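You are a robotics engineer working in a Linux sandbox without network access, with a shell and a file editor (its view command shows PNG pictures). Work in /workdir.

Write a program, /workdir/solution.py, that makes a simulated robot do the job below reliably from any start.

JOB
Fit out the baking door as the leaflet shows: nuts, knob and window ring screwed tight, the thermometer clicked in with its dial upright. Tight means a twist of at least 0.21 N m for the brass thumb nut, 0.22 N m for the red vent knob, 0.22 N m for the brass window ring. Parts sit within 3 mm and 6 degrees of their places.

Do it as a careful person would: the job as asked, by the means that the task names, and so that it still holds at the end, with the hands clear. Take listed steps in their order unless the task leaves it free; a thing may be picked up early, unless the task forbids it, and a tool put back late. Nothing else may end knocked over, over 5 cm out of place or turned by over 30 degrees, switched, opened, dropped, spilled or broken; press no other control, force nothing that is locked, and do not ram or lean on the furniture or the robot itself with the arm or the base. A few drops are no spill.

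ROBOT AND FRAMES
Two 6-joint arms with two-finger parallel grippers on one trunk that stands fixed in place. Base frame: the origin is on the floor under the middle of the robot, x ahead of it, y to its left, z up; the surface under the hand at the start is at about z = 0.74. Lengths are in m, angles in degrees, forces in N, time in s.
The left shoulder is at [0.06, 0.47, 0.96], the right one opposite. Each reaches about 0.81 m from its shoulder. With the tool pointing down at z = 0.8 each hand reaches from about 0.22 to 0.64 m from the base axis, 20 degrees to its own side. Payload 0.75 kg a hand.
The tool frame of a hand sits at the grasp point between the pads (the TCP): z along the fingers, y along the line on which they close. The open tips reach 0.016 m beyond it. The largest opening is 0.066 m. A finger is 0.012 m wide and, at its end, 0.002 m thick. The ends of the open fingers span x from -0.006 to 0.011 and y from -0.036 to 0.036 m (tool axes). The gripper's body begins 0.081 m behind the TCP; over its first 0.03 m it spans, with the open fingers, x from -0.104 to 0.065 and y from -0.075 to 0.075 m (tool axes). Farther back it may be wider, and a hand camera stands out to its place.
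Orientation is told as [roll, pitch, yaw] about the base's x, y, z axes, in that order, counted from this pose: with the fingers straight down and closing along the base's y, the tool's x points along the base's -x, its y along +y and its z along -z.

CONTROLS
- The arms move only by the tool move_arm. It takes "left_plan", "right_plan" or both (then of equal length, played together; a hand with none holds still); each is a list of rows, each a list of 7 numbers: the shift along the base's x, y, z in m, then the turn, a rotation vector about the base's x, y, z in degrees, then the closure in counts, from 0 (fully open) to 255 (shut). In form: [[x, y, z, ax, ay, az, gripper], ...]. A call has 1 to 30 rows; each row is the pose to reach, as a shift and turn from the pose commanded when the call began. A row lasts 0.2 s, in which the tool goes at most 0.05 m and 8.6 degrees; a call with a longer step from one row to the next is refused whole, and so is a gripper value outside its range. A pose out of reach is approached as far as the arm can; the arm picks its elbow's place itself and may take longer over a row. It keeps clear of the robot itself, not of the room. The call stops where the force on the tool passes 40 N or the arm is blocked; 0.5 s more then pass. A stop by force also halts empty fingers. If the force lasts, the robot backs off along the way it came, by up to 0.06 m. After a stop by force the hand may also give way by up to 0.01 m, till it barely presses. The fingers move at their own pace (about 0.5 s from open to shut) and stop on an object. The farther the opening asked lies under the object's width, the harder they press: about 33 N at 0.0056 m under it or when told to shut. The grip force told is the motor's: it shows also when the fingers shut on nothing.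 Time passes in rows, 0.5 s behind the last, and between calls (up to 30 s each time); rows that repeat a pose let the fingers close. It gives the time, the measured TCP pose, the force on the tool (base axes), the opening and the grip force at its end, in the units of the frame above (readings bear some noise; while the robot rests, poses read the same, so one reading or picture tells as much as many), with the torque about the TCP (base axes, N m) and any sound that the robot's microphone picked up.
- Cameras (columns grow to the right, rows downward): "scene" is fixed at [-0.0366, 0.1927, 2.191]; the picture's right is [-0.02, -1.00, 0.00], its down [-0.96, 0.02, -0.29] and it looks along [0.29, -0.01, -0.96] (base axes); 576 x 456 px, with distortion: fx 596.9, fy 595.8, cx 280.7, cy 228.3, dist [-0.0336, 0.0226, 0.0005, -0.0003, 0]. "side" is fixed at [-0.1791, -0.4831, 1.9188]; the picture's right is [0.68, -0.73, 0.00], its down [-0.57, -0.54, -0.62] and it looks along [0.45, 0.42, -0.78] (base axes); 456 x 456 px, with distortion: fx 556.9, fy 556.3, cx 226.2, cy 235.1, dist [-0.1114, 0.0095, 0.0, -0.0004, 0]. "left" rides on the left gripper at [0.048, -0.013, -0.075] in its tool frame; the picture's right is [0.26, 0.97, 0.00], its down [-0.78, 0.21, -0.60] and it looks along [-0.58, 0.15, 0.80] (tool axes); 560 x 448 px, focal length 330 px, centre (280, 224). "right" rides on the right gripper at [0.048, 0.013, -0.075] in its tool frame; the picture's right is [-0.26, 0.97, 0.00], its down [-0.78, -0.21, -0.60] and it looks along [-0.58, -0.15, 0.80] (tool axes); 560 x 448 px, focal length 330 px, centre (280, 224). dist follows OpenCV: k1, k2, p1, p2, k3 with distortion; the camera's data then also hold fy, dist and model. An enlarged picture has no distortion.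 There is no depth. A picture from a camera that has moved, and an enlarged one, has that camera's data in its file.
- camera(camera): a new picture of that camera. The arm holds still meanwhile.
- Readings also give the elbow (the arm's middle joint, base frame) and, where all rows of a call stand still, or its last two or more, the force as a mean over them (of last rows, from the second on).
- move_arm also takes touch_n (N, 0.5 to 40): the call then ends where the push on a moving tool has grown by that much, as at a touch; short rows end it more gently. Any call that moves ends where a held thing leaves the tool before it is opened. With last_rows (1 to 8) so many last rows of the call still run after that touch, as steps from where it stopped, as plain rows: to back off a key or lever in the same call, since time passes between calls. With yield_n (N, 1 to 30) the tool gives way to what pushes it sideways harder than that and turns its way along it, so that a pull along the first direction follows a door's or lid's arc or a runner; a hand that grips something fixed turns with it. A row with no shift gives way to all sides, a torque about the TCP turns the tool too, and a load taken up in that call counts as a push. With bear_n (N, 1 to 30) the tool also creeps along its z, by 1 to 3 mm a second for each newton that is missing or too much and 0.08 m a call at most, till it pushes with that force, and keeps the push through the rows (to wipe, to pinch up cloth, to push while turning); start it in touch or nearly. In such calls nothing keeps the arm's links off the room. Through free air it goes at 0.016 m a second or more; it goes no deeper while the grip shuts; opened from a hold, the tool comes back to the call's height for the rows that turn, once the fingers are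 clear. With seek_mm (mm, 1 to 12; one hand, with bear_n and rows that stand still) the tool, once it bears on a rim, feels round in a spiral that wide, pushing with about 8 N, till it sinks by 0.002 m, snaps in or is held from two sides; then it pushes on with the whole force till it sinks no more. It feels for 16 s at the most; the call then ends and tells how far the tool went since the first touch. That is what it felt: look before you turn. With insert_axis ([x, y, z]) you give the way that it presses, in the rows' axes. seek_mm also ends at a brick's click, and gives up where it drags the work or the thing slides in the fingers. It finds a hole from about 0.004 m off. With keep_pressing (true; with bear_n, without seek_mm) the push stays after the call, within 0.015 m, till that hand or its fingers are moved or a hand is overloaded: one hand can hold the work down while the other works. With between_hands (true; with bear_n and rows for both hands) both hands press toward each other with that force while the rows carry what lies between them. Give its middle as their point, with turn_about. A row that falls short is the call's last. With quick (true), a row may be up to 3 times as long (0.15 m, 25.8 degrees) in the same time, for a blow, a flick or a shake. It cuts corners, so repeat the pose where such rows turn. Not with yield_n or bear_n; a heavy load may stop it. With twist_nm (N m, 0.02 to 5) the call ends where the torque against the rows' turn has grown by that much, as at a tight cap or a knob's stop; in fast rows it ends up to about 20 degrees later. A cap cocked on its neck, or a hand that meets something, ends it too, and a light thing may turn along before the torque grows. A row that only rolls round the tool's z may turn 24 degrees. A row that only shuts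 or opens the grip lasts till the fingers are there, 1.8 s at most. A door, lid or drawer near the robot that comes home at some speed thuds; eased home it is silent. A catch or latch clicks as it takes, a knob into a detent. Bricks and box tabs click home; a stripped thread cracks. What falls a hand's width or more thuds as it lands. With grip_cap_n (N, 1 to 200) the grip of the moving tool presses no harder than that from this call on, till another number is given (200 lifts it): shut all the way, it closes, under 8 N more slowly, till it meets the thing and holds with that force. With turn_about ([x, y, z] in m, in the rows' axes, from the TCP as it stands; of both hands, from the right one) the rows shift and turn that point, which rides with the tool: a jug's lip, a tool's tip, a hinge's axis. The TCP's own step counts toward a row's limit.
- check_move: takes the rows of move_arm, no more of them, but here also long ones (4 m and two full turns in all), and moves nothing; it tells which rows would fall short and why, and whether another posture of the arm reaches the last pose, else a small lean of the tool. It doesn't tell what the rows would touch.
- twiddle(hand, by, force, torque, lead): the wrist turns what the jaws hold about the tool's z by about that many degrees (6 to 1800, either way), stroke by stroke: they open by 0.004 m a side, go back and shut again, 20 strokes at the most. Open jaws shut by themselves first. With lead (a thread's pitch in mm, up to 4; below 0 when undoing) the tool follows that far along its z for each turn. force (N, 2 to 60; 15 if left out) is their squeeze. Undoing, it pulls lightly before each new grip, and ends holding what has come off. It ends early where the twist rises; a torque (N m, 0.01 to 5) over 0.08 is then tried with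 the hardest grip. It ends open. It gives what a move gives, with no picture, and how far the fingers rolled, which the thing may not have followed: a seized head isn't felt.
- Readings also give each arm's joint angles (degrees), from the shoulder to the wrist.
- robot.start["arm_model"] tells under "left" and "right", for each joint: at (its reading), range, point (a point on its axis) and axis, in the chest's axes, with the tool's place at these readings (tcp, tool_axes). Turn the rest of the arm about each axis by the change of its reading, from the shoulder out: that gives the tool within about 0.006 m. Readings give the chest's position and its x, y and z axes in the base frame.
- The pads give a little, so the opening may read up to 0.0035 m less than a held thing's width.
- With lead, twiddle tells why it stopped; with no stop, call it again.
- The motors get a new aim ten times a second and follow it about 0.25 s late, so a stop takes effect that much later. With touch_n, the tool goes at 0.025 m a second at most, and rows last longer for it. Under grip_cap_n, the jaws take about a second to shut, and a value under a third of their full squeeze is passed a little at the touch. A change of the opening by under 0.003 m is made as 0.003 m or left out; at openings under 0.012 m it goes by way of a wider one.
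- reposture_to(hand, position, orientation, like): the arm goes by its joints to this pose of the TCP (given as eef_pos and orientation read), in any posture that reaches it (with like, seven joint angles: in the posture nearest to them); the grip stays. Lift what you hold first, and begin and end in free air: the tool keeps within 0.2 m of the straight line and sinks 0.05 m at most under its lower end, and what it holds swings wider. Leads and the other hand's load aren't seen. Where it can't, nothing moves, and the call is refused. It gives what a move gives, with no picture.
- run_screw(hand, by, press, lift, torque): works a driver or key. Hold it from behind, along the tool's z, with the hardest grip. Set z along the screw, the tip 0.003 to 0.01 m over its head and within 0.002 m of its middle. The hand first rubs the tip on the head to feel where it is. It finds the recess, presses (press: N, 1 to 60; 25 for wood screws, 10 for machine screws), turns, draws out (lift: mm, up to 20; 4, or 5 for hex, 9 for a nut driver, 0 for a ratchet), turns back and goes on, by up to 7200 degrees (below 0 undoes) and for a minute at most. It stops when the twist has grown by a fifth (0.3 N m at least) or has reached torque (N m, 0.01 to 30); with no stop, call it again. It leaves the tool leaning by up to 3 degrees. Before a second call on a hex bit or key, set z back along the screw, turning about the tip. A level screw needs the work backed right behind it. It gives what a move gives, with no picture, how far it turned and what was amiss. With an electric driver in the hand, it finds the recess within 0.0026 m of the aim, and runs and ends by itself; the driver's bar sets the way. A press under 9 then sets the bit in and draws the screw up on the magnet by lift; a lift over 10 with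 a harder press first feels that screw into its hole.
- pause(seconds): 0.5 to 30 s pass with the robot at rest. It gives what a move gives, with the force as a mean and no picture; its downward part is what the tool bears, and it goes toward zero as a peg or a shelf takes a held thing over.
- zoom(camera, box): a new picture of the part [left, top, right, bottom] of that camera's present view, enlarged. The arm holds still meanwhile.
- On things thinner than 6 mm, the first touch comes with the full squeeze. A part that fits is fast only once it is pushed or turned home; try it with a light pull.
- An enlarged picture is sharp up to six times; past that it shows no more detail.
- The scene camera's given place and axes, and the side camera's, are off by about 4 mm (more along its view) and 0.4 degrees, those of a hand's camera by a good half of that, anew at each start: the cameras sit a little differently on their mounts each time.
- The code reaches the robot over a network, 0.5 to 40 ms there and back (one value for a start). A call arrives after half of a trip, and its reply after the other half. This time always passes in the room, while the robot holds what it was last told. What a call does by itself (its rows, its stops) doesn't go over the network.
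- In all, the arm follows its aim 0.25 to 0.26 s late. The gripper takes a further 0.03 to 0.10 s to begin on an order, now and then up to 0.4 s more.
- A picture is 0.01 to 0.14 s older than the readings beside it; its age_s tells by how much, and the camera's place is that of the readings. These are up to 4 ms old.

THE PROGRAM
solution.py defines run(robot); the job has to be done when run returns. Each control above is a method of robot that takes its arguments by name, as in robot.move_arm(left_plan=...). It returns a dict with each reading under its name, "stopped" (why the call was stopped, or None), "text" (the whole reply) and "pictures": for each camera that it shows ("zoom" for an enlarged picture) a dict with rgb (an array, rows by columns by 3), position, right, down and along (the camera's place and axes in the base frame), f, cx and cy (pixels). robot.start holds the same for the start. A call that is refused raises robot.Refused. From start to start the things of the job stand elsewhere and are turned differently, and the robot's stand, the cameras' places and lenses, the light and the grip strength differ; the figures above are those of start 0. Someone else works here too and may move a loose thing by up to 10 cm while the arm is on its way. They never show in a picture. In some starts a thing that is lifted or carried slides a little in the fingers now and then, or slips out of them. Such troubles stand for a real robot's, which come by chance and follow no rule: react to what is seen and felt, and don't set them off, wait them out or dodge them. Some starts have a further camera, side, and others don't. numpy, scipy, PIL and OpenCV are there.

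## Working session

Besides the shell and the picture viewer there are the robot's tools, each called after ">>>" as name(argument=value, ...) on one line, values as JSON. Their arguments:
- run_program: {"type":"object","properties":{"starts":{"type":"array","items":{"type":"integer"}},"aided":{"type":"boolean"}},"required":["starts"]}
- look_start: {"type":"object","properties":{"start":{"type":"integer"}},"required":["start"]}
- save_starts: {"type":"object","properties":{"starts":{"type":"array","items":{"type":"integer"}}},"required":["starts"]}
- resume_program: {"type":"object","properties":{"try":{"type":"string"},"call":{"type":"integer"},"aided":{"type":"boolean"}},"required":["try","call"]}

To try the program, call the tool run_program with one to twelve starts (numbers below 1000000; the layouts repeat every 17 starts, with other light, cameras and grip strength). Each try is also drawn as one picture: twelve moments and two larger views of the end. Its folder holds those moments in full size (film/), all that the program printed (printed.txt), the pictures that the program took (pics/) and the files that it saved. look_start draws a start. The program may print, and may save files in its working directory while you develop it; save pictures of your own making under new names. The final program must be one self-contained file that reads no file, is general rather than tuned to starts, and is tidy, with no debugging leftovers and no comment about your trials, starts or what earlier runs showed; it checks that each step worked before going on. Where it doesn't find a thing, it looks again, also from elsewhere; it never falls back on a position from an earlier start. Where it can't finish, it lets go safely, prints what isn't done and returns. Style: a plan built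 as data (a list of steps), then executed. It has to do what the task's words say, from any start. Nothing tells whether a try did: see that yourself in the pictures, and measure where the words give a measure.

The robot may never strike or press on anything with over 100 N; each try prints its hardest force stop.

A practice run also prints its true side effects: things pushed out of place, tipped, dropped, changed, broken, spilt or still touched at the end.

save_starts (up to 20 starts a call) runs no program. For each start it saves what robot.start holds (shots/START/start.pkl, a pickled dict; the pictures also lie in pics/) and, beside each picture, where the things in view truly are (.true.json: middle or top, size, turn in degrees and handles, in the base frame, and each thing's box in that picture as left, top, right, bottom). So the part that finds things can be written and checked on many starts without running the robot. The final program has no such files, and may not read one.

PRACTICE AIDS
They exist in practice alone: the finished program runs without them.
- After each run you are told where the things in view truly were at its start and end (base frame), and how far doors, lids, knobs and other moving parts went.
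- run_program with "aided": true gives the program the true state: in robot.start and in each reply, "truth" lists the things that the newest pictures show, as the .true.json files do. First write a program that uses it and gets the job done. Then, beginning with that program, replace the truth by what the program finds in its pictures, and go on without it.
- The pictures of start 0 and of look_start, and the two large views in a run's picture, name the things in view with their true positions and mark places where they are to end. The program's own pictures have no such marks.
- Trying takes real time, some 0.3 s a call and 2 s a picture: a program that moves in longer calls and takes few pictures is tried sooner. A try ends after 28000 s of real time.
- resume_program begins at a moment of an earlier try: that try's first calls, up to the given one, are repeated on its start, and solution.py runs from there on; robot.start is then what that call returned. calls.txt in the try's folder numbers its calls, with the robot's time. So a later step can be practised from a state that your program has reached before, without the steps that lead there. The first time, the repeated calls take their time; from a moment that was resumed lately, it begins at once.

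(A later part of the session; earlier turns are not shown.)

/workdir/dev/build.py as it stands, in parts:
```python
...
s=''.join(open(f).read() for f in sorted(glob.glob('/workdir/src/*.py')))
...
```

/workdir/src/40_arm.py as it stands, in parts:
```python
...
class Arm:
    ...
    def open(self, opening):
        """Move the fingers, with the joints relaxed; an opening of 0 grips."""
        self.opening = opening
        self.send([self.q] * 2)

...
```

```bash
cd /workdir && sed -n 1051,1560p solution.py
```

```text
        contours = cv2.findContours(solid, cv2.RETR_EXTERNAL, cv2.CHAIN_APPROX_SIMPLE)[0]
        if not contours:
            return []
        edge = np.array([self.plan.on_level(2 * pixel, TABLE) for pixel in max(contours, key=cv2.contourArea)[:, 0]])
        left, right = (edge[(edge @ [-1, side, 0]).argmax()] for side in (0.5, -0.5))
        return [Pose((left + right) / 2, rot_z(heading(left - right) - 90)).apply(hull) for hull in LEAFLET]

    def candidates(self, kind, door):
        """For each patch that may be such a part: how well it fits, and the part."""
        shape = kind.shape
        area = shape.radius ** 2 if isinstance(shape, Turned) else shape.size[0] * shape.size[1] / np.pi
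        least = (0.3 if kind is THERMOMETER else 0.8) * area
        for middle, reach, mask in self.blobs(kind.colour, least, 0.004 + 6 * area):
            level = DOOR.level(door, self.plan.on_level(middle, TABLE + DOOR.TOP))
            place = self.plan.on_level(middle, level + shape.height / 3) - shape.height / 3 * UP
            for tilt in kind.tilts:
                yaws = np.arange(0, kind.period, 4) if kind.period else np.arange(0, 360, 12) if tilt % 180 else [0]
                guesses = [kind.resting(place, yaw, tilt) for yaw in yaws]
                fits = sorted((self.overlay(mask, shape.hulls, guess, 0.6 * reach + 4) for guess in guesses),
                              key=lambda fit: -fit[0])
                for score, pose in fits[:len(fits) if kind is DISC else 3]:
                    if score > 0.4:
                        pose, match = refine(self.plan, shape, pose, [2, 2, 0.01, 0.01, 0.01, 5], 2 * MM)
                        unusual = tilt == 180 or tilt > 0 and kind is not THERMOMETER
                        yield score + 0.6 * match.share - 0.15 * unusual, Part(kind, pose)

    def find_parts(self, wanted, door, plausible=bool):
        """Share out the patches among the wanted kinds, so that all fit as well as may be."""
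        found = [(score, part) for kind in dict.fromkeys(wanted) for score, part in self.candidates(kind, door)
                 if plausible(part)]
        leaders, fits = [], {}
        for score, part in sorted(found, key=lambda candidate: -candidate[0]):
            shared = [k for k, other in enumerate(leaders)
                      if norm(part.centre - other.centre) < max(0.025, min(other.kind.shape.radius + 0.005, 0.05))]
            leaders += [] if shared else [part]
            fits.setdefault((part.kind, shared[0] if shared else len(leaders) - 1), (score, part))
        scores = np.array([[fits.get((kind, k), [0])[0] for k in range(len(leaders) + 1)] for kind in wanted])
        chosen = zip(*linear_sum_assignment(scores.reshape(len(wanted), len(leaders) + 1), maximize=True))
        return [fits[wanted[row], k][1] for row, k in chosen if scores[row, k] > 0.8]


# ---------------------------------------------------------------------------------- room to move

CARRY_HEIGHT = TABLE + 0.125
NARROWER = 5 * MM


def skin(hull, spacing):
    """Points all over the faces of an eight-cornered hull."""
    counts = [int(2 + max(norm(hull[a] - hull[b]), norm(hull[c] - hull[d])) / spacing)
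              for a, b, c, d in ((0, 1, 4, 5), (0, 3, 4, 7), (0, 4, 2, 6))]
    cells = np.stack(np.meshgrid(*[np.linspace(0, 1, n) for n in counts]), -1).reshape(-1, 3)
    u, v, w = cells[((cells == 0) | (cells == 1)).any(1)].T[..., None]
    near, far = ((1 - v) * ((1 - u) * a + u * b) + v * ((1 - u) * d + u * c) for a, b, c, d in (hull[:4], hull[4:]))
    return (1 - w) * near + w * far


class Room:
    """The heights of everything on the bench, as they are and widened by growing margins.

    It also knows the poses of the hands at which something has gone wrong.
    """
    CELL, CORNER, CELLS = 2 * MM, np.array([-0.2, -0.9]), (600, 900)
    MARGINS = (0, 3, 7, 14, 22)
    CRAMPED = 80
    FINGER = skin(Hand.FINGER, 6 * MM)
    CARRIAGE = skin(Hand.CARRIAGE, 12 * MM)
    BODY = np.vstack([skin(hull, 14 * MM) for hull in Hand.BODY])

    def __init__(self, hulls, mishaps):
        heights = np.full(self.CELLS, TABLE, np.float32)
        for hull in sorted(hulls, key=lambda hull: hull[:, 2].max()):
            cv2.fillConvexPoly(heights, cv2.convexHull(self.cells(hull)[:, ::-1].astype(np.int32)), hull[:, 2].max())
        self.heights = [cv2.dilate(heights, cv2.getStructuringElement(cv2.MORPH_ELLIPSE, (k, k)))
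                        for k in 2 * (np.array(self.MARGINS) // 2) + 1]
        self.mishaps = mishaps

    def cells(self, points):
        return np.round((points[:, :2] - self.CORNER) / self.CELL).astype(int)

    def intrusion(self, points, level):
        at = np.clip(self.cells(points), 0, np.array(self.CELLS) - 1)
        return float((self.heights[level][at[:, 0], at[:, 1]] - points[:, 2]).max())

    def crowding(self, tool, opening):
        """0 if the hand has ample room here, more as it nears something; infinite if it touches, opened less too."""
        for level, cost in ((3, 0), (2, 6), (1, 25), (0, self.CRAMPED)):
            if level in (3, 0):
                width = opening - NARROWER * (level == 0)
                fingers = tool.apply(np.vstack(Hand.both(self.FINGER, width)))
                body = tool.apply(np.vstack(Hand.both(self.CARRIAGE, width) + [self.BODY]))
            if (self.intrusion(fingers, level) <= 1.5 * MM * (level == 0)
                    and self.intrusion(body, level + 1) < (1 - 5 * level) * MM):
                return cost
        return np.inf

    def mishaps_near(self, tool):
        return sum(norm(other.p - tool.p) < 0.08 and np.trace(other.R.T @ tool.R) > 2.75 for other in self.mishaps)

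    def lets_pass(self, arm, stations, load):
        """Whether the hand and the points of its load stay well clear on a swing through the stations."""
        points = np.vstack(Hand.both(self.FINGER, arm.width) + [self.BODY, load])
        for a, b in zip([arm.q] + stations, stations):
            for share in np.linspace(0, 1, int(3 + np.abs(b - a).max() / 3))[1:-1]:
                if self.intrusion(arm.chain.tool(a + share * (b - a)).apply(points), 3) > -8 * MM:
                    return False
        return True


@dataclass
class Grasp:
    """A way to hold a kind of part: the hand faces yaw in the part's frame and leans from its axis.

    With a roll of 90 degrees it pinches a lying part by its ends, the thermometer by the faces of its dial.
    A deep grasp has the part farther up the fingers; a narrow one opens less.
    """
    kind: Kind
    yaw: float
    lean: float
    roll: float = 0
    deep: bool = False
    narrow: bool = False

    def tool(self, pose):
        axes = tool_axes(self.yaw, self.lean) @ rot_z(self.roll)
        depth = 30 if self.roll and self.kind.width > 50 else 9 if self.deep or self.kind is THERMOMETER else 13
        return pose @ Pose(self.middle - MM * axes @ [2.5 if self.lean else 0, 0, depth], axes)

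    @property
    def middle(self):
        """The point of the part's axis that lies midway between the fingers."""
        if self.roll and self.kind is not THERMOMETER:
            return self.width / 2 * UP
        return (self.kind.pinch - 1.5 * (abs(self.lean) > 110)) * MM * UP

    @property
    def width(self):
        if self.roll:
            return 15 * MM if self.kind is THERMOMETER else self.kind.shape.height
        return self.kind.width * MM

    @property
    def opening(self):
        return min(self.width + 14 * MM, FULL_OPENING) - NARROWER * self.narrow


NO_LOAD = np.zeros((0, 3))
HAND_CORNERS = np.vstack(Hand.jaws(FULL_OPENING) + Hand.BODY)


def aloft(tool, load=NO_LOAD):
    """The tool's pose straight above this one at which hand and load clear everything on the door."""
    lowest = tool.apply(np.vstack([HAND_CORNERS, load]))[:, 2].min()
    return tool.raised(max(CARRY_HEIGHT - lowest, 0.02))


def within_reach(arm, tool, reach=0.585):
    """The pose, drawn toward the shoulder if the arm would be nearly stretched there."""
    wrist = tool.p - Chain.HAND * tool.R[:, 2] - arm.shoulder
    beyond = norm(wrist[:2]) - np.sqrt(reach ** 2 - wrist[2] ** 2)
    return tool.shifted(-max(beyond, 0) * unit(wrist * [1, 1, 0]))


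def strain(arm, room, grasp, pose, lifted=True):
    """How awkward it is for the arm to hold a part at this pose so; infinite if it cannot."""
    tool = grasp.tool(pose)
    if tool.R[2, 2] > -0.48 or (leeway := arm.chain.leeway(tool)) < 0:
        return np.inf
    q, lean = arm.chain.joints(tool), angle_between(tool.R[:, 2], -UP)
    if lifted:
        above = aloft(tool, tool.local(pose.apply(np.vstack(grasp.kind.shape.hulls))))
        drawn = within_reach(arm, above)
        if arm.chain.leeway(drawn) < -2 or norm(drawn.p - above.p) > 0.025:
            return np.inf
        if np.abs(arm.chain.joints(drawn) - q).max() > 120:  # a joint would pass its end on the way up
            return np.inf
    stretch = 0.7 * max(58 - q[2], 0) + 2 * max(46 - q[2], 0) + 2 * max(q[1] - 60, 0) + 1.2 * max(24 - q[4], 0)
    posture = 0.02 * np.abs(q[[3, 5]]).sum() + max(6 - leeway, 0) + 0.4 * np.clip(-grasp.lean, 0, 40)
    surroundings = room.crowding(tool, grasp.opening) + 25 * room.mishaps_near(tool)
    return surroundings + 0.2 * lean + 0.004 * lean ** 2 + stretch + posture


class Router:
    """Chooses the arm and the grasp with which to carry a part, by way of a resting place if need be."""
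    RESTS = MM * np.array([(x, side * y, 0) for side in (1, -1)
                           for x, y in ((-110, 120), (-65, 120), (25, 130), (-110, 250), (20, 250))] + [(35, 0, 0)])

    def __init__(self, arms, room, kind):
        self.arms, self.room, self.kind, self.known = arms, room, kind, {}
        leans = [*range(-152, 153, 8), 36, 44]
        self.styles = [(lean, 0) for lean in leans] + [(90, 90), (90, -90)] * (not kind.period)

    def yaws(self, pose):
        """The yaws from which a part at this pose may be taken, each with a penalty."""
        if pose.tipped:
            level = round(heading(pose.R[2]))
            return [((level + side + aslant) % 360, abs(aslant))
                    for side in (0, 180) for aslant in (0, -20, 20, -35, 35)]
        if self.kind is DISC:
            return [(yaw, 0) for yaw in range(0, 360, 15) if 30 <= yaw % 90 <= 60]  # not above its holes
        return [(yaw, 0) for yaw in range(0, 360, 180 if self.kind is BAR else 15)]

    def holds(self, arm, pose, style):
        """The strain and yaw of each grasp that is possible at this pose."""
        if (arm, pose, style) not in self.known:
            strains = [(penalty + strain(arm, self.room, Grasp(self.kind, yaw, *style), pose), yaw)
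                       for yaw, penalty in self.yaws(pose)]
            self.known[arm, pose, style] = [item for item in strains if item[0] < np.inf]
        return self.known[arm, pose, style]

    def leg(self, source, target):
        """The least strain, with its arm, its grasp and the target turned to suit."""
        best = (np.inf,)
        for arm in self.arms:
            for style in self.styles:
                if all(abs(pose.tilt - abs(style[0])) < 62 for pose in (source, target)):
                    pairs = [(a + b, start, end) for a, start in self.holds(arm, source, style)
                             for b, end in self.holds(arm, target, style)
                             if (end - start) % (self.kind.period or 1) == 0]
                    if pairs and min(pairs)[0] < best[0]:
                        cost, start, end = min(pairs)
                        best = (cost, arm, Grasp(self.kind, start, *style), target @ Pose(R=rot_z(end - start)))
        return best

    def rests(self, source, door):
        """Free places on the door and beside it, with the part upright or lying."""
        attitudes = []
        if self.kind is not THERMOMETER and source.tilt < 120:
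            attitudes += [(yaw, 0) for yaw in ((0, 45, 90, 135) if self.kind is BAR else [0])]
        if self.kind is THERMOMETER or source.tilt > 10:
            attitudes += [(yaw, 90) for yaw in range(0, 360, 45)]
        for place in door.apply(self.RESTS):
            place[2] = DOOR.level(door, place)
            for yaw, tilt in attitudes:
                rest = self.kind.resting(place, door.yaw + yaw, tilt)
                corners = rest.apply(np.vstack(self.kind.shape.hulls))
                points = np.vstack([place + share * (corners - place) for share in np.linspace(0, 1, 7)])
                points[:, 2] = place[2]
                flat = all(DOOR.level(door, corner) == place[2] for corner in corners)
                if flat and self.room.intrusion(points, 3) < MM:
                    yield rest

    def route(self, source, seat, door):
        """The strain of the way to a seat on the door; its first leg's arm, grasp and target; whether that ends it."""
        seat = door @ seat
        cost, *leg = self.leg(source, seat)
        best = (cost, *leg, True)
        if cost > 45:
            for rest in self.rests(source, door):
                onward = self.leg(rest, seat)[0] + 30
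                if onward < best[0]:
                    cost, *leg = self.leg(source, rest)
                    best = min(best, (cost + onward, *leg, False), key=lambda way: way[0])
        return best


def turning_grasp(arms, room, kind, seat):
    """The arm and the grasp that turn a seated part best, and by how much they can turn it clockwise."""
    best = (np.inf,)
    for arm in arms:
        for lean in (0, 12, 18, 24, 30, 36, 42, -12, -20, -28):
            grasps = [Grasp(kind, yaw, lean, deep=True) for yaw in range(0, 360, 5)]
            strains = [strain(arm, room, grasp, seat, lifted=False) for grasp in grasps]
            joints = [arm.chain.joints(grasp.tool(seat)) for grasp in grasps]
            for first, grasp in enumerate(grasps):
                if strains[first] == np.inf or strain(arm, room, grasp, seat) == np.inf:
                    continue
                run = [strains[first]]
                for k in range(1, 23 if lean else 61):
                    run.append(strains[first - k])
                    if run[-1] == np.inf or np.abs(joints[first - k] - joints[first - k + 1]).max() > 15:
                        break
                    cost = 0.6 * sum(run) / len(run) + 0.4 * max(run) + 300 / k
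                    if cost < best[0]:
                        best = (cost, arm, grasp, 5 * k)
    if best[0] == np.inf or best[3] < 15:
        raise Trouble(f"no hand can turn the {kind.name}")
    return best[1:]


def pressing_grasp(arms, room, kind, poses):
    """The arm and the most upright grasp with which the hand can follow a part down through these poses."""
    ways = [(arm, Grasp(kind, yaw, lean)) for arm in arms for lean in (0, 6, 12, 18, 24, 30, 36, -10, -20)
            for yaw in range(0, 360, 10)]
    costs = [max(strain(arm, room, grasp, pose) for pose in poses) + 0.6 * abs(grasp.lean) for arm, grasp in ways]
    if min(costs) == np.inf:
        raise Trouble(f"no hand can press on the {kind.name}")
    return ways[np.argmin(costs)]


# ---------------------------------------------------------------------------------- handling

LEVEL = ([1, 0, 0], [0, 1, 0])
HOVER = 0.05
GOOD_FIT = 0.62


def rise(arm, load=NO_LOAD):
    """Lift the hand till it clears everything."""
    goal = aloft(arm.tool, load)
    if goal.p[2] - arm.tool.p[2] > 0.021:
        arm.glide(within_reach(arm, goal))


def drawn_back(arm, q):
    """Joint angles with the hand turned as it is, but higher up and at a middling reach."""
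    _, wrist, tool = arm.chain.links(q)
    drawn = arm.shoulder + rot_z(q[0]) @ [0.38, 0, max(wrist[2] - arm.shoulder[2] + 0.06, 0.2)]
    back = arm.chain.joints(tool.shifted(drawn - wrist))
    return q if back is None else back


def travel(arm, room, tool, load=NO_LOAD):
    """Rise clear of everything and swing to above this pose."""
    rise(arm, load)
    goal = arm.solved(arm.chain, within_reach(arm, aloft(tool, load)))
    first, second = (drawn_back(arm, q) for q in (arm.q, goal))
    ways = ([goal], [first, goal], [second, goal], [first, second, goal])
    arm.swing(*next((way for way in ways if room.lets_pass(arm, way, load)), ways[-1]))


def hover(arm, room, tool, height, load=NO_LOAD):
    """Go to at most this height above a pose."""
    travel(arm, room, tool, load)
    if arm.tool.p[2] > tool.p[2] + height + 0.01 or norm(arm.miss(tool)[:2]) > 0.01:
        arm.glide(tool.raised(min(height, -arm.miss(tool)[2])))


def park(arm, room):
    """Take the arm out to the side, where it hides nothing and is out of the other's way."""
    side = 78 * arm.outward
    tool = Pose(arm.shoulder + rot_z(side) @ [0.36, 0, 0.05], tool_axes(side))
    if norm(arm.miss(tool)) > 0.05:
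        travel(arm, room, tool)


def look_from(arm, room, target, yaw, lean, distance, roll=0):
    """Point the hand camera at a target, with the hand turned by yaw from the arm's line; gives whether it can."""
    axes = tool_axes(heading(target - arm.shoulder) + yaw, lean) @ rot_x(roll)
    eye = target - distance * axes @ arm.mount.R @ unit([0, -0.27, 1])
    tool = within_reach(arm, Pose(eye - axes @ arm.mount.p, axes), 0.56)
    if arm.chain.leeway(tool) < 4 or room.crowding(tool.raised(-0.03), FULL_OPENING):
        return False
    travel(arm, room, tool.raised(-0.02))
    return True


def calibrate(arm, room, door):
    """Look at the door with the hand turned in different ways until the arm's errors are known."""
    stances = ((-60, 60, 0, 15, 0.33), (0, 0, 0, 12, 0.29), (-20, 30, 65, 0, 0.27, 15), (-20, 30, -70, 5, 0.27, -15),
               (-70, 90, 150, -5, 0.28), (-40, 40, -140, -5, 0.28), (40, 0, -15, 25, 0.27),
               (-60, 80, 30, 10, 0.3, -10), (-60, 80, -30, 10, 0.3, 10))
    views, seen = [], 0
    for x, y, *stance in stances:
        if seen < 6 and look_from(arm, room, door.apply([x * MM, y * MM * arm.outward, DOOR.TOP]), *stance):
            views.append(arm.look())
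            seen += bool(arm.sight_door(views[-1], door, rough=True))
    if seen < 4 or not arm.sight_fingers(views):
        raise Trouble(f"the {arm.side} camera could not make out the door and the fingers")


def convincing(match):
    return match.share > 0.45 and match.count > 25


def evidence(match):
    return match.count * (match.share - 0.4)


def sight_loose(arm, part, reach, leaning=False):
    """Fit a part that lies within reach of where it is thought to be; gives whether it does.

    Where it fits poorly it is tried in each way that it can rest and, if asked, leaning on something.
    """
    def fitted(pose, turns, play):
        guesses = [pose.turned_about(Part(kind, pose).centre, rot_z(turn))
                   for turn in (turns if pose.tipped or kind.period else [0])]
        play = play if pose.tipped or kind is THERMOMETER else 0.3
        sigma = [5, 5, max(1.5, 0.6 * play), play, play, 4]
        return locate(view, kind.shape, guesses, grid(reach, step, LEVEL), step, sigma)

    kind, corners, step = part.kind, np.vstack(part.hulls), max(MM, reach / 20)
    place = np.r_[part.centre[:2], corners[:, 2].min()]
    view = arm.look(np.vstack([corners + shift for shift in grid(reach, reach, LEVEL)]))
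    pose, match = fitted(part.pose, range(-12, 13, 3), 2)
    slants = range(15, max(kind.tilts), 15) if leaning else ()
    for poor, tilts, turn, play in ((0.78, kind.tilts, 6, 2), (GOOD_FIT, slants, 12, 6)):
        for tilt in tilts if match.share < poor else ():
            other = fitted(kind.resting(place, 0, tilt), range(0, 360, turn), play)
            if other[1].share > GOOD_FIT and evidence(other[1]) > 1.2 * evidence(match) + 4:
                pose, match = other
    if not convincing(match) or pose.tipped and match.share < GOOD_FIT:
        return False
    part.pose = pose
    return True


def sight_held(arm, kind, hold):
    """Fit the held part, which may have slid in the fingers; gives its pose in the tool frame, or None."""
    corners = hold.apply(np.vstack(kind.shape.hulls))
    view = arm.look(arm.tool.apply(np.vstack([corners + shift for shift in grid(7 * MM, 7 * MM, np.eye(3))])))
    tool, sigma = arm.tool, [3, 0.7, 3, 1, 4, 2]
    pose, match = refine(view, kind.shape, tool @ hold, sigma, 1.5 * MM, tool.R)
    if match.share < 0.8:
        waist = hold.apply(kind.pinch * MM * UP)
        guesses = [tool @ hold.turned_about(waist, rot_y(turn)) for turn in range(-24, 25, 4)]
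        slid = locate(view, kind.shape, guesses, grid(12 * MM, 0.8 * MM, tool.R.T[[0, 2]]), 0.8 * MM, sigma, tool.R, 5)
        if slid[1].share > match.share + 0.08:
            pose, match = slid
    return tool.inverse() @ pose if convincing(match) else None


def straddle(arm, grasp, part):
    """Bring the open fingers down on both sides of the part."""
    tool = grasp.tool(part.pose)
    back = unit(UP - tool.R[2, 1] * tool.R[:, 1])
    arm.opening = grasp.opening
    arm.settle(tool.shifted((((np.vstack(part.hulls) - part.waist) @ back).max() + 10 * MM) * back), TCP, MM)
    for short in (1.5 * MM, 0, 0):
        miss = arm.miss(tool.shifted(short * back))
        if miss @ back < -MM:
            arm.slide((miss + (miss @ back) * back) / 2)
    miss = arm.miss(tool)
    if norm(miss - np.clip(miss @ back, 0, 5 * MM) * back) > 4 * MM:
        raise Trouble(f"the fingers did not get round the {part.kind.name}")


def holding(arm, grasp):
    return abs(arm.width - grasp.width + 1.5 * MM) < 3.2 * MM


def pinch(arm, grasp):
    arm.open(0)
    if not holding(arm, grasp):
        raise Trouble(f"the fingers did not close on the {grasp.kind.name}")


def lower(arm, home, tip, entry, rest):
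    """Feed a held part down its guide, pressing where it sticks above rest; gives how high above home it stops."""
    forces, lag = [3, 6, 9], 0
    while True:
        miss = arm.miss(home, tip)
        step = np.clip(-miss[2] - rest, 4 * MM, 15 * MM) if -miss[2] < entry - 4 * MM else 4 * MM
        arm.slide(np.r_[miss[:2] / 2, -step])
        height = -arm.miss(home, tip)[2]
        lag = max(lag + step + miss[2] + height, 0)
        if height < -3 * MM:
            return height
        if lag > 5 * MM:
            if height < rest or not forces or height > entry - 2 * MM and len(forces) < 3:
                return height
            arm.press(tip, forces.pop(0), wiggle=2)
            arm.send([arm.q + arm.pushing(tip, 0)])
            lag = 2 * MM


def let_go(arm, opening):
    arm.open(opening)
    arm.glide(within_reach(arm, arm.tool.raised(min(HOVER, aloft(arm.tool).p[2] - arm.tool.p[2])), 0.597), 0.015)
    arm.opening = FULL_OPENING
    if arm.astray:
        arm.regain_aim()


class Strokes:
    """A hand that turns a seated part about its upright axis; its angle runs clockwise from 0 to span."""
    PITCH = 1.25 * MM

    def __init__(self, arm, grasp, span, part):
        self.arm, self.grasp, self.span, self.part = arm, grasp, span, part
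        self.angle, self.turned = 0, 0
        self.tip = grasp.tool(part.pose).local(part.waist)

    def tool(self, angle):
        return self.grasp.tool(self.part.pose @ Pose(R=rot_z(-angle)))

    @property
    def offset(self):
        """Where the part is from its place between the fingers, in the tool's axes."""
        return self.arm.tool.local(self.part.waist) - self.tip

    def turn_to(self, angle, step, push=0):
        """Turn the hand, upright in rows of this step, with this further lead in its joints."""
        arm = self.arm
        angles = np.linspace(self.angle, angle, int(2 + abs(angle - self.angle) / (8 if self.grasp.lean else step)))[1:]
        if self.grasp.lean:
            arm.drive([arm.solved(arm.chain, self.tool(angle)) for angle in angles], push)
        else:
            arm.send([arm.q + push + (angle - self.angle) * np.eye(6)[5] for angle in angles])
        self.angle = angle + self.tool(angle).offset_from(arm.tool)[5]

    def grip_at(self, angle):
        """Turn the open hand to this angle and take hold."""
        arm = self.arm
        if abs(angle - self.angle) > 1:
            self.turn_to(angle, 23)
        for _ in range(2):
            if abs(self.offset[0]) > 1.2 * MM or norm(self.offset) > 2.5 * MM:
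                arm.glide(self.tool(angle))
        if abs(self.offset[0]) > 2.5 * MM or norm(self.offset) > 4.5 * MM:
            let_go(arm, self.grasp.opening)
            straddle(arm, replace(self.grasp, yaw=self.grasp.yaw - angle), self.part)
        pinch(arm, self.grasp)
        self.angle = angle + self.tool(angle).offset_from(arm.tool)[5]

    def release(self):
        self.arm.open(self.grasp.opening)

    def turn(self, turn):
        """Turn the part by so much, in as many strokes as that takes."""
```

```bash
cd /workdir && sed -n 1561,2092p solution.py
```

```text
        count = int(1 + abs(turn) / self.span)
        for stroke in [turn / count] * count:
            self.grip_at(np.clip(self.angle, max(-stroke, 0), self.span - max(stroke, 0)))
            self.turn_to(self.angle + stroke, 11)
            self.release()

    def twist_by(self, turn, newtons):
        """Turn the gripped part on while bearing down on it; gives the twist at the end."""
        arm, goal = self.arm, self.angle + turn
        push = arm.pushing(self.tip, newtons) - arm.pushing(self.tip, 0) * (1 if self.grasp.lean else 0.6)
        self.turned += turn
        self.turn_to(goal, 13, push)
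        self.turned -= goal - self.angle
        self.part.pose = self.part.pose.shifted(-self.offset[1] * arm.tool.R[:, 1] * [1, 1, 0])
        return arm.twist / np.cos(np.radians(self.grasp.lean))

    def tighten(self, twist, due):
        """Screw the part on till it resists with this twist, or the fingers keep slipping at nearly as much.

        It runs down in long strokes, and in small steps where it drags or nears the turn at which it is due.
        """
        step, twists = np.degrees(3 * MM / self.grasp.width), [0, 0]
        self.grip_at(0)
        while len(twists) < 300:
            if self.angle > self.span - step or abs(self.offset[0]) > 3 * MM:
                self.release()
                self.grip_at(0)
            free = due - 100 - self.turned if max(twists[-3:]) < 0.55 * twist else 0
            turn = np.clip(min(free, self.span - self.angle), step, 150)
            twists.append(self.twist_by(turn, 1.5 if self.turned < 400 else 0))
            self.part.pose = self.part.pose.raised(-self.PITCH * turn / 360 * (self.turned < due))
            slipping = sum(felt > 0.72 * twist for felt in twists) >= 12
            if min(twists[-2:]) > twist or twists[-1] > 1.35 * twist or slipping:
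                return
        raise Trouble(f"the {self.part.kind.name} does not get tight")


def needle_heading(view, pose):
    """Where the red needle points on the dial of a thermometer at this pose, or None if it isn't seen."""
    cells = 0.25 * MM * np.stack([*np.mgrid[-130:131, -130:131], np.zeros((261, 261))], -1)
    pixels = view.project(pose.apply(THERMOMETER.shape.height * UP) + cells)
    red, green, blue = np.moveaxis(view.colours(pixels) + 2, 2, 0)
    redness = np.log(2 * red / (green + blue))
    reddish = (redness > np.median(redness[90:-90, 90:-90]) + 0.3) & view.shows(pixels)
    count, labels = cv2.connectedComponents(np.uint8(reddish))
    patches = sorted((cells[labels == k][:, :2] for k in range(1, count)), key=len, reverse=True)
    for patch in patches:
        if len(patch) > 120:
            spread, axes = np.linalg.eigh(np.cov(patch.T))
            across, along = patch.mean(0) @ axes
            if spread[1] > 30 * spread[0] and abs(across) < 10 * MM and 3 * MM < abs(along) < 21 * MM:
                return heading(axes[:, 1] * np.sign(along))
    return None


# ---------------------------------------------------------------------------------- the job

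STAND = [rectangle(-200, 190, -800, 800, 830)] + [ring_of(0.11, 0.93) + [0.06, y, 0] for y in (0.47, -0.47)]
NEEDLE_UPRIGHT = 121.5


@dataclass(eq=False)
class Fitting:
    """Where a part belongs on the door.

    The heights are in mm above its seat: at entry it meets its guide, and it rests no higher than
    rest until it is screwed or clicked home. Seated, it is hidden up to sunk. Its thread is about
    turn degrees long, and it is screwed on till the wrist reads this twist (N m), which leaves a
    margin over the twist that the job asks for.
    """
    name: str
    kind: Kind
    seat: Pose
    entry: float
    rest: float = 2.5
    sunk: float = 0
    turn: float = 0
    twist: float = 0


@dataclass
class Load:
    """A part in a hand: its pose in the tool frame, and the pose from which it was taken."""
    arm: Arm
    grasp: Grasp
    part: Part
    hold: Pose
    origin: Pose

    @property
    def points(self):
        return self.hold.apply(np.vstack(self.part.kind.shape.hulls))


class Job:
    """What is known of the bench, and the actions that the plan is made of.

    It keeps how high each fitted part is above its seat and how far it has been screwed on, the parts
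    that were not where they had been seen, and the poses of the hands at which something went wrong.
    """

    def __init__(self, robot):
        self.robot = robot
        self.arms = [Arm(robot, side) for side in ("left", "right")]
        self.door, self.load = None, None
        self.leaflet, self.holders, self.loose = [], [], []
        self.heights, self.turned = {}, {}
        self.mistaken, self.mishaps = [], []

    def seated(self, fitting):
        return Part(fitting.kind, (self.door @ fitting.seat).raised(self.heights[fitting]))

    def fitted_hulls(self, but=None):
        return [hull for fitting in self.heights if fitting is not but for hull in self.seated(fitting).hulls]

    def room(self, but=None):
        """The room as it is, without this loose part or fitting."""
        hulls = STAND + self.leaflet + [holder.pose.p + HOLDER_PLATE for holder in self.holders]
        hulls += [hull for part in self.holders + self.loose if part is not but for hull in part.hulls]
        hulls += self.fitted_hulls(but) + [self.door.apply(hull) for hull in DOOR.hulls if self.door]
        return Room(hulls, self.mishaps)

    def clear_for(self, arm=None):
        for other in self.arms:
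            if other is not arm:
                park(other, self.room())

    def nearest_arm(self, place):
        return min(self.arms, key=lambda arm: norm(place - arm.shoulder))

    # -- seeing

    def survey(self, doubted=None):
        """Find the door and the loose parts with the fixed camera, and the doubted fitting if it lies about."""
        self.clear_for()
        survey = Survey(overview(self.robot))
        door = survey.find_door()
        if self.door is None or np.abs(door.apply(DOOR.rim) - self.door.apply(DOOR.rim)).max() > 1.2 * MM:
            self.door = door
        self.ignore_door(survey)
        self.leaflet = self.leaflet or survey.find_leaflet()
        survey.ignore(self.leaflet)
        self.holders = self.holders or survey.find_parts(HOLDERS, door)
        fitted = [fitting.kind for fitting in self.heights if fitting is not doubted]
        self.loose = []
        self.add_loose(survey, [kind for kind in KINDS for _ in range(kind.count - fitted.count(kind))])

    def ignore_door(self, survey):
        survey.ignore([self.door.apply(DOOR.rim)], ["any", "iron"])
        survey.ignore([self.door.apply(hull) for hull in DOOR.hulls[1:]] + self.fitted_hulls())

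    def plausible(self, part):
        """False for what is only a holder's plate, or has been looked for there in vain."""
        on_plate = any((np.abs(part.centre - holder.pose.p)[:2] < HOLDER_PLATE[2, :2] + 2 * MM).all()
                       for holder in self.holders)
        missed = any(other.kind is part.kind and norm(other.centre - part.centre) < 8 * MM
                     and abs(other.pose.tilt - part.pose.tilt) < 15 for other in self.mistaken)
        return not missed and (part.kind is THERMOMETER or not on_plate)

    def add_loose(self, survey, kinds):
        for part in survey.find_parts(kinds, self.door, self.plausible):
            if part.kind is THERMOMETER and part.pose.tilt < 20:
                others = [holder for holder in self.holders if holder.kind is not HOLDERS[0]]
                self.holders = others + [Part(HOLDERS[0], part.pose)]
                part.pose = part.pose.raised(6 * MM)
            self.loose.append(part)

    def parts(self, kind):
        return [part for part in self.loose if part.kind is kind]

    def search(self, kind):
        """Look with the hand cameras for such a part: where it was last seen, then all over the bench."""
        places = [part.centre[:2] for part in self.mistaken if part.kind is kind][-1:]
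        places += [(x, side * y) for side in (1, -1) for x in (0.32, 0.62) for y in (0.1, 0.33, 0.58)]
        for x, y in places:
            middle = np.array([x, y, TABLE])
            arm = self.nearest_arm(middle)
            self.clear_for(arm)
            if any(look_from(arm, self.room(), middle, 0, lean, 0.36) for lean in (-15, 0, 15)):
                survey = Survey(close_up(arm, middle))
                self.ignore_door(survey)
                survey.ignore(self.leaflet + [hull for part in self.loose for hull in part.hulls])
                self.add_loose(survey, [kind])
                if self.parts(kind):
                    return
        self.mistaken = []
        raise Trouble(f"no {kind.name} is to be seen")

    def look_again(self, part):
        self.mistaken.append(part)
        self.survey()

    def strayed(self, fitting):
        """Whether a part that was put in its place is seen lying elsewhere."""
        self.survey(doubted=fitting)
        fitted = sum(other.kind is fitting.kind for other in self.heights)
        return fitted + len(self.parts(fitting.kind)) > fitting.kind.count

    def calibrate(self, side):
        arm = next(arm for arm in self.arms if arm.side == side)
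        self.clear_for(arm)
        calibrate(arm, self.room(), self.door)

    def sight_door(self, arm):
        view = arm.look()
        for hull in self.fitted_hulls() + [hull for part in self.loose for hull in part.hulls]:
            view.cover(hull, 3)
        if arm.sight_door(view, self.door) is False:
            raise Trouble("the door is not where it was")

    def look_at(self, arm, fitting, depth=0):
        """A close picture of a fitted part, which may have sunk by depth."""
        corners = np.vstack(self.seated(fitting).hulls)
        corners = corners[corners[:, 2] > corners[:, 2].min() + (fitting.sunk - 0.1) * MM]
        corners = np.vstack([corners, corners - depth * UP])
        return arm.look(np.vstack([corners + shift for shift in grid(8 * MM, 8 * MM, np.eye(3))]))

    def sight_seated(self, arm, fitting):
        """Measure how high a part sits on its guide; gives its pose, or None if it isn't made out."""
        part, shape = self.seated(fitting), fitting.kind.shape.sunk(fitting.sunk * MM)
        depth = max(self.heights[fitting] - 4 * MM, 0)
        rises = np.arange(-depth - 7 * MM, 7.1 * MM, 0.5 * MM)
        shifts = np.vstack([grid(2.1 * MM, 0.7 * MM, LEVEL) + rise * UP for rise in rises])
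        turns = np.arange(-42, 43, 6) if fitting.kind is DISC else [0]
        guesses = [part.pose @ Pose(R=rot_z(turn)) for turn in turns]
        play = 1.5 if fitting.kind is THERMOMETER else 0.5
        view = self.look_at(arm, fitting, depth)
        pose, match = locate(view, shape, guesses, shifts, 0.8 * MM, [play, play, 3, play, play, 3])
        if not convincing(match):
            return None
        self.heights[fitting] += (pose.p - part.pose.p)[2]
        return pose

    def views_of(self, arm, place):
        """Leave the hand camera where it is, then point it at the place from other sides."""
        yield
        for yaw in (0, 65, -65):
            if look_from(arm, self.room(), place, yaw, 5, 0.25):
                yield

    def misfits(self, arm, fitting, highest):
        """None as soon as the part is seen rightly turned and no higher than highest (mm); else the poses seen."""
        poses, period = [], fitting.kind.period
        for _ in self.views_of(arm, self.seated(fitting).centre):
            self.sight_door(arm)
            if pose := self.sight_seated(arm, fitting):
                askew = period and abs(wrap(pose.yaw - self.seated(fitting).pose.yaw, period)) > 3.5
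                if self.heights[fitting] < highest * MM and not askew:
                    return None
                poses.append(pose)
        return poses

    # -- carrying

    def take(self, arm, grasp, part):
        """Take hold of a loose part; gives False if it is not as planned for."""
        room = self.room(part)
        self.clear_for(arm)
        planned = grasp.tool(part.pose)
        hover(arm, room, planned, HOVER)
        if not sight_loose(arm, part, 16 * MM):
            if not any(sight_loose(arm, part, 36 * MM, leaning=True) for _ in self.views_of(arm, part.centre)):
                self.look_again(part)
                return False
        seen, below = copy(part), DOOR.level(self.door, part.centre) - np.vstack(part.hulls)[:, 2].min()
        part.pose = part.pose.raised(np.clip(below, 0, 3 * MM))
        tool = grasp.tool(part.pose)
        crowding = room.crowding(tool, grasp.opening)
        if arm.chain.leeway(tool) < 0 or crowding == np.inf or norm(tool.offset_from(planned)[3:]) > 25:
            return False
        if norm(arm.miss(tool)[:2]) > 0.02 or norm(tool.offset_from(arm.tool)[3:]) > 15:
            hover(arm, room, tool, HOVER)
        grasp = replace(grasp, narrow=crowding >= Room.CRAMPED)
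        straddle(arm, grasp, seen)
        pinch(arm, grasp)
        hold = arm.tool.inverse() @ seen.pose
        self.load = Load(arm, grasp, part, hold.shifted(hold.apply(grasp.middle) * [0, -1, 0]), seen.pose)
        return True

    def put(self, target, entry=0, rest=2.5 * MM, on_door=False):
        """Set the load down at the target, by way of a guide that begins at entry; gives how high it stopped."""
        load, arm, kind = self.load, self.load.arm, self.load.part.kind
        hover(arm, self.room(load.part), (target @ load.hold.inverse()).raised(entry), 0.02, load.points)
        for _ in range(4):
            if not holding(arm, load.grasp):
                raise Trouble(f"the {kind.name} has slipped")
            load.hold = sight_held(arm, kind, load.hold) or load.hold
            load.part.pose = arm.tool @ load.hold
            if on_door:
                self.sight_door(arm)
            home, tip = target @ load.hold.inverse(), load.hold.p
            arm.settle(home.raised(entry + 4 * MM), tip, 0.45 * MM if entry else 2 * MM)
            height = lower(arm, home, tip, entry, rest)
            if height < max(rest, entry / 3, entry - 16 * MM) or not entry:
                load.part.pose, self.load = target, None
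                let_go(arm, load.grasp.opening)
                return height
            arm.relax()
            arm.glide(home.raised(entry + 0.015), 0.01)
        raise Trouble(f"the {kind.name} does not go in")

    def fetch(self, fitting, part=None):
        """Carry this part, or the handiest, to its seat, by way of a resting place where one grasp won't do."""
        kind = fitting.kind
        for _ in range(10):
            if not self.parts(kind):
                self.search(kind)
            routes = [(Router(self.arms, self.room(part), kind).route(part.pose, fitting.seat, self.door), part)
                      for part in ([part] if part in self.loose else self.parts(kind))]
            (cost, *leg), part = min(routes, key=lambda route: route[0][0])
            if cost == np.inf:
                self.look_again(part)
                continue
            arm, grasp, target, last = leg
            if not self.take(arm, grasp, part):
                continue
            if last:
                self.heights[fitting] = self.put(target, fitting.entry * MM, fitting.rest * MM, on_door=True)
                self.loose.remove(part)
                return arm
            self.put(target)
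        raise Trouble(f"no hand can bring the {kind.name} to its place")

    def approach(self, arm, grasp, fitting):
        """Get the hand ready above a seated part, and take a fresh look at both door and part."""
        self.clear_for(arm)
        hover(arm, self.room(), grasp.tool(self.seated(fitting).pose), 0.035)
        self.sight_door(arm)
        self.sight_seated(arm, fitting)

    def reach_for(self, fitting):
        """Get a hand ready to turn a seated part."""
        arm, grasp, span = turning_grasp(self.arms, self.room(fitting), fitting.kind, self.seated(fitting).pose)
        self.approach(arm, grasp, fitting)
        return Strokes(arm, grasp, span, self.seated(fitting))

    # -- the plan's actions

    def fit(self, fitting):
        """Put a part in its place; take it up again where it is seen to sit too high or to have fallen off."""
        part = None
        for _ in range(3):
            if fitting in self.heights:
                arm = self.nearest_arm(self.seated(fitting).centre)
                self.clear_for(arm)
                look_from(arm, self.room(), self.seated(fitting).centre, 0, 15, 0.25)
            else:
                arm = self.fetch(fitting, part)
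            felt = self.heights[fitting]
            poses = self.misfits(arm, fitting, fitting.rest)
            if poses is None:
                return
            if not poses and self.strayed(fitting):
                part = None
            elif len(poses) < 2 and felt < fitting.rest * MM:
                self.heights[fitting] = felt
                return
            elif poses:
                part = Part(fitting.kind, poses[-1])
                self.loose.append(part)
            else:
                raise Trouble(f"the {fitting.name} cannot be made out in its place")
            del self.heights[fitting]
            self.turned.pop(fitting, None)
        raise Trouble(f"the {fitting.name} does not sit in its place")

    def screw(self, fitting):
        """Screw a part down until it is tight; undo it where it gets tight before it is down."""
        strokes = self.reach_for(fitting)
        straddle(strokes.arm, strokes.grasp, strokes.part)
        strokes.turned = self.turned.get(fitting, 0)
        try:
            strokes.tighten(fitting.twist, fitting.turn)
        finally:
            self.turned[fitting] = strokes.turned
        let_go(strokes.arm, strokes.grasp.opening)
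        if strokes.turned < fitting.turn - 400 and self.misfits(strokes.arm, fitting, 4):
            strokes = self.reach_for(fitting)
            straddle(strokes.arm, strokes.grasp, strokes.part)
            strokes.turn(-360 - self.turned.pop(fitting))
            raise Trouble(f"the {fitting.name} went on askew")
        self.heights[fitting] = 0

    def dial_error(self, arm, fitting):
        """By how much the dial has to be turned clockwise to stand upright."""
        for _ in range(2):
            needle = needle_heading(self.look_at(arm, fitting), self.seated(fitting).pose)
            if needle is not None:
                return wrap(needle - NEEDLE_UPRIGHT - self.door.yaw)
        raise Trouble("the dial cannot be read")

    def turn_upright(self, fitting):
        """Turn the thermometer until its dial reads upright."""
        strokes = self.reach_for(fitting)
        error = self.dial_error(strokes.arm, fitting)
        if abs(error) > 2:
            straddle(strokes.arm, strokes.grasp, strokes.part)
            for _ in range(4):
                if abs(error) > 1.5:
                    strokes.turn(error)
                    error = self.dial_error(strokes.arm, fitting)
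            let_go(strokes.arm, strokes.grasp.opening)
        if abs(error) > 3.5:
            raise Trouble("the dial is not upright")

    def click(self, fitting):
        """Press on the dial with both fingertips, harder whenever it stops sinking, till it snaps in."""
        def snapped():
            return any("snap" in arm.heard for arm in self.arms)

        seat = self.door @ fitting.seat
        for hardest in (24, 30, 36):
            if snapped():
                break
            arm, grasp = pressing_grasp(self.arms, self.room(fitting), fitting.kind, (self.seated(fitting).pose, seat))
            self.approach(arm, grasp, fitting)
            tips, axes = MM * np.array([np.clip(3 + grasp.lean / 2, -1.5, 8), 0, 16.6]), grasp.tool(seat).R
            home = Pose(seat.apply(fitting.kind.shape.height * UP) - axes @ tips, axes)
            arm.opening, newtons = 0.034, 3
            arm.settle(home.raised(self.heights[fitting] + 5 * MM), tips, MM)
            height = lower(arm, home, tips, 0, np.inf)
            while newtons < hardest and height > -6 * MM and not snapped():
                arm.press(tips, newtons)
                before, height = height, -arm.miss(home, tips)[2]
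                newtons += 4 * (height > before - 1.5 * MM)
            self.heights[fitting] = max(height, 0)
            let_go(arm, arm.opening)
        if not snapped() and self.misfits(arm, fitting, 2.5) is not None:
            raise Trouble("the thermometer did not click in")
        self.heights[fitting] = 0

    def put_back(self):
        """Take the load back to where it came from, or failing that set it down where the hand is."""
        load = self.load
        try:
            self.put(load.origin, 44 * MM * (load.part.kind is THERMOMETER and load.origin.tilt < 20))
        except (Trouble, self.robot.Refused):
            if self.load and holding(load.arm, load.grasp):
                tool = load.arm.tool
                lower(load.arm, tool.raised(TABLE - tool.apply(load.points)[:, 2].min()), TCP, 0, np.inf)

    def recover(self):
        """Set down what is held, get the hands clear and look at the bench anew."""
        self.mishaps += [arm.tool for arm in self.arms]
        if self.load and holding(self.load.arm, self.load.grasp):
            self.put_back()
        self.load = None
        for arm in sorted(self.arms, key=lambda arm: arm.opening):
            arm.astray = True
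            let_go(arm, min(arm.width + 14 * MM, FULL_OPENING))
        self.survey()


# ---------------------------------------------------------------------------------- the leaflet

def seat(place, height=0, yaw=0):
    return Pose(place + height * MM * UP, rot_z(yaw))


WINDOW_GLASS = Fitting("sight glass", GLASS, seat(DOOR.WINDOW), entry=4, rest=2.7, sunk=4)
SOCKET_BUSH = Fitting("bush", BUSH, seat(DOOR.SOCKET, -16), entry=16, sunk=16)
WINDOW_RING = Fitting("window ring", RING, seat(DOOR.WINDOW, -8), entry=16, rest=10, turn=1060, twist=0.42)
DIAL = Fitting("thermometer", THERMOMETER, seat(DOOR.SOCKET, -32), entry=44, rest=28, sunk=44)
LEFT_SPACER = Fitting("left spacer", SPACER, seat(DOOR.STUDS[0]), entry=71)
RIGHT_SPACER = Fitting("right spacer", SPACER, seat(DOOR.STUDS[1]), entry=71)
HANDLE = Fitting("handle bar", BAR, seat(DOOR.STUDS.mean(0), 36, 90), entry=13 + 22)
LEFT_NUT = Fitting("left thumb nut", NUT, seat(DOOR.STUDS[0], 58), entry=13, rest=10.5, turn=2160, twist=0.32)
RIGHT_NUT = Fitting("right thumb nut", NUT, seat(DOOR.STUDS[1], 58), entry=13, rest=10.5, turn=2160, twist=0.32)
VENT_DISC = Fitting("vent disc", DISC, seat(DOOR.VENT), entry=47)
VENT_COLLAR = Fitting("collar", COLLAR, seat(DOOR.VENT, 18), entry=29)
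VENT_KNOB = Fitting("vent knob", KNOB, seat(DOOR.VENT, 34), entry=13, rest=10.5, turn=2160, twist=0.35)

PLAN = [
    (Job.survey,),
    (Job.calibrate, "left"),
    (Job.calibrate, "right"),
    (Job.fit, WINDOW_GLASS),
    (Job.fit, SOCKET_BUSH),
    (Job.fit, WINDOW_RING),
    (Job.screw, WINDOW_RING),
    (Job.survey,),
    (Job.fit, DIAL),
    (Job.turn_upright, DIAL),
    (Job.click, DIAL),
    (Job.turn_upright, DIAL),
    (Job.fit, LEFT_SPACER),
    (Job.fit, RIGHT_SPACER),
    (Job.fit, HANDLE),
    (Job.fit, LEFT_NUT),
    (Job.screw, LEFT_NUT),
    (Job.survey,),
    (Job.fit, RIGHT_NUT),
    (Job.screw, RIGHT_NUT),
    (Job.survey,),
    (Job.fit, VENT_DISC),
    (Job.fit, VENT_COLLAR),
    (Job.fit, VENT_KNOB),
    (Job.screw, VENT_KNOB),
    (Job.clear_for,),
]
ATTEMPTS = 6


def describe(step):
    action, *details = step
    return " ".join([action.__name__.replace("_", " ")] + [getattr(detail, "name", detail) for detail in details])


def carry_out(job, step):
    """Do one step of the plan, tidying up and trying again where it goes wrong; gives whether it got done."""
    action, *details = step
    for attempt in range(ATTEMPTS):
        try:
            if attempt:
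                job.recover()
                if action in (Job.screw, Job.turn_upright, Job.click):
                    job.fit(*details)
            action(job, *details)
            return True
        except (Trouble, job.robot.Refused) as trouble:
            print(f"{describe(step)}: {trouble}")
    return False


def run(robot):
    job = Job(robot)
    for index, step in enumerate(PLAN):
        if not carry_out(job, step):
            carry_out(job, (Job.recover,))
            print("Not done:", "; ".join(describe(step) for step in PLAN[index:] if len(step) > 1))
            return
    print("The door is fitted out.")
```

```bash
cd /workdir && cat dev/build.py; for f in src/*.py; do python3 - "$f" <<'E'
import sys
p=sys.argv[1]; s=open(p).read(); print(p, repr(s[:12]), repr(s[-12:]))
E
done
```

```text
"""python3 dev/build.py [tail.py ...]: concatenates src (+ dev hooks and tails) into solution.py"""
import glob,sys
s=''.join(open(f).read() for f in sorted(glob.glob('/workdir/src/*.py')))
if len(sys.argv)>1:
    s+='\n\n'+open('/workdir/dev/hooks.py').read()
    for t in sys.argv[1:]:s+='\n\n'+open(t).read()
compile(s,'s','exec');open('/workdir/solution.py','w').write(s);print(len(s.splitlines()),'lines')
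src/00_head.py '"""Fit out t' 'NGERS_DOWN\n\n'
src/10_chain.py '\n\n# --------' 'ack(q)[1]))\n'
src/20_view.py '\n# ---------' 'count, 40))\n'
src/30_shapes.py '\n\n# --------' 'urn outline\n'
src/35_kinds.py '\n\n@dataclass' 't / 2 * UP)\n'
src/40_arm.py '\n\n# --------' 'return True\n'
src/50_scan.py '\n\n# --------' ', k] > 0.8]\n'
src/60_room.py '\n\n# --------' 'min(costs)]\n'
src/70_hands.py '\n\n# --------' 'return None\n'
src/80_job.py '\n\n# --------' 'lf.survey()\n'
src/90_plan.py '\n\n# --------' 'tted out.")\n'
```

```bash
cd /workdir && python3 - <<'E'
s=open('src/00_head.py').read(); open('src/00_head.py','w').write(s.rstrip('\n')+'\n')
s=open('src/20_view.py').read(); open('src/20_view.py','w').write('\n'+s)
E
python3 dev/build.py && python3 - <<'E'
import ast,re,collections
s=open('/workdir/solution.py').read()
print('triple blanks',len(re.findall(r'\n\n\n\n',s)))
t=ast.parse(s)
defs=[]
for n in ast.walk(t):
    if isinstance(n,(ast.FunctionDef,ast.ClassDef)):defs.append(n.name)
    if isinstance(n,ast.Assign):
        for x in n.targets:
            for y in ast.walk(x):
                if isinstance(y,ast.Name):defs.append(y.id)
                if isinstance(y,ast.Attribute) and isinstance(y.ctx,ast.Store):defs.append(y.attr)
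    if isinstance(n,(ast.Import,ast.ImportFrom)):defs+= [a.asname or a.name for a in n.names]
used=collections.Counter()
for n in ast.walk(t):
    if isinstance(n,ast.Name) and isinstance(n.ctx,ast.Load):used[n.id]+=1
    if isinstance(n,ast.Attribute) and isinstance(n.ctx,ast.Load):used[n.attr]+=1
print('unused',sorted({d for d in defs if not used[d]}))
E
cp solution.py /tmp/solution_021.py
```

```text
2092 lines
triple blanks 0
unused ['_', '__add__', '__init__', '__len__', '__matmul__']
```

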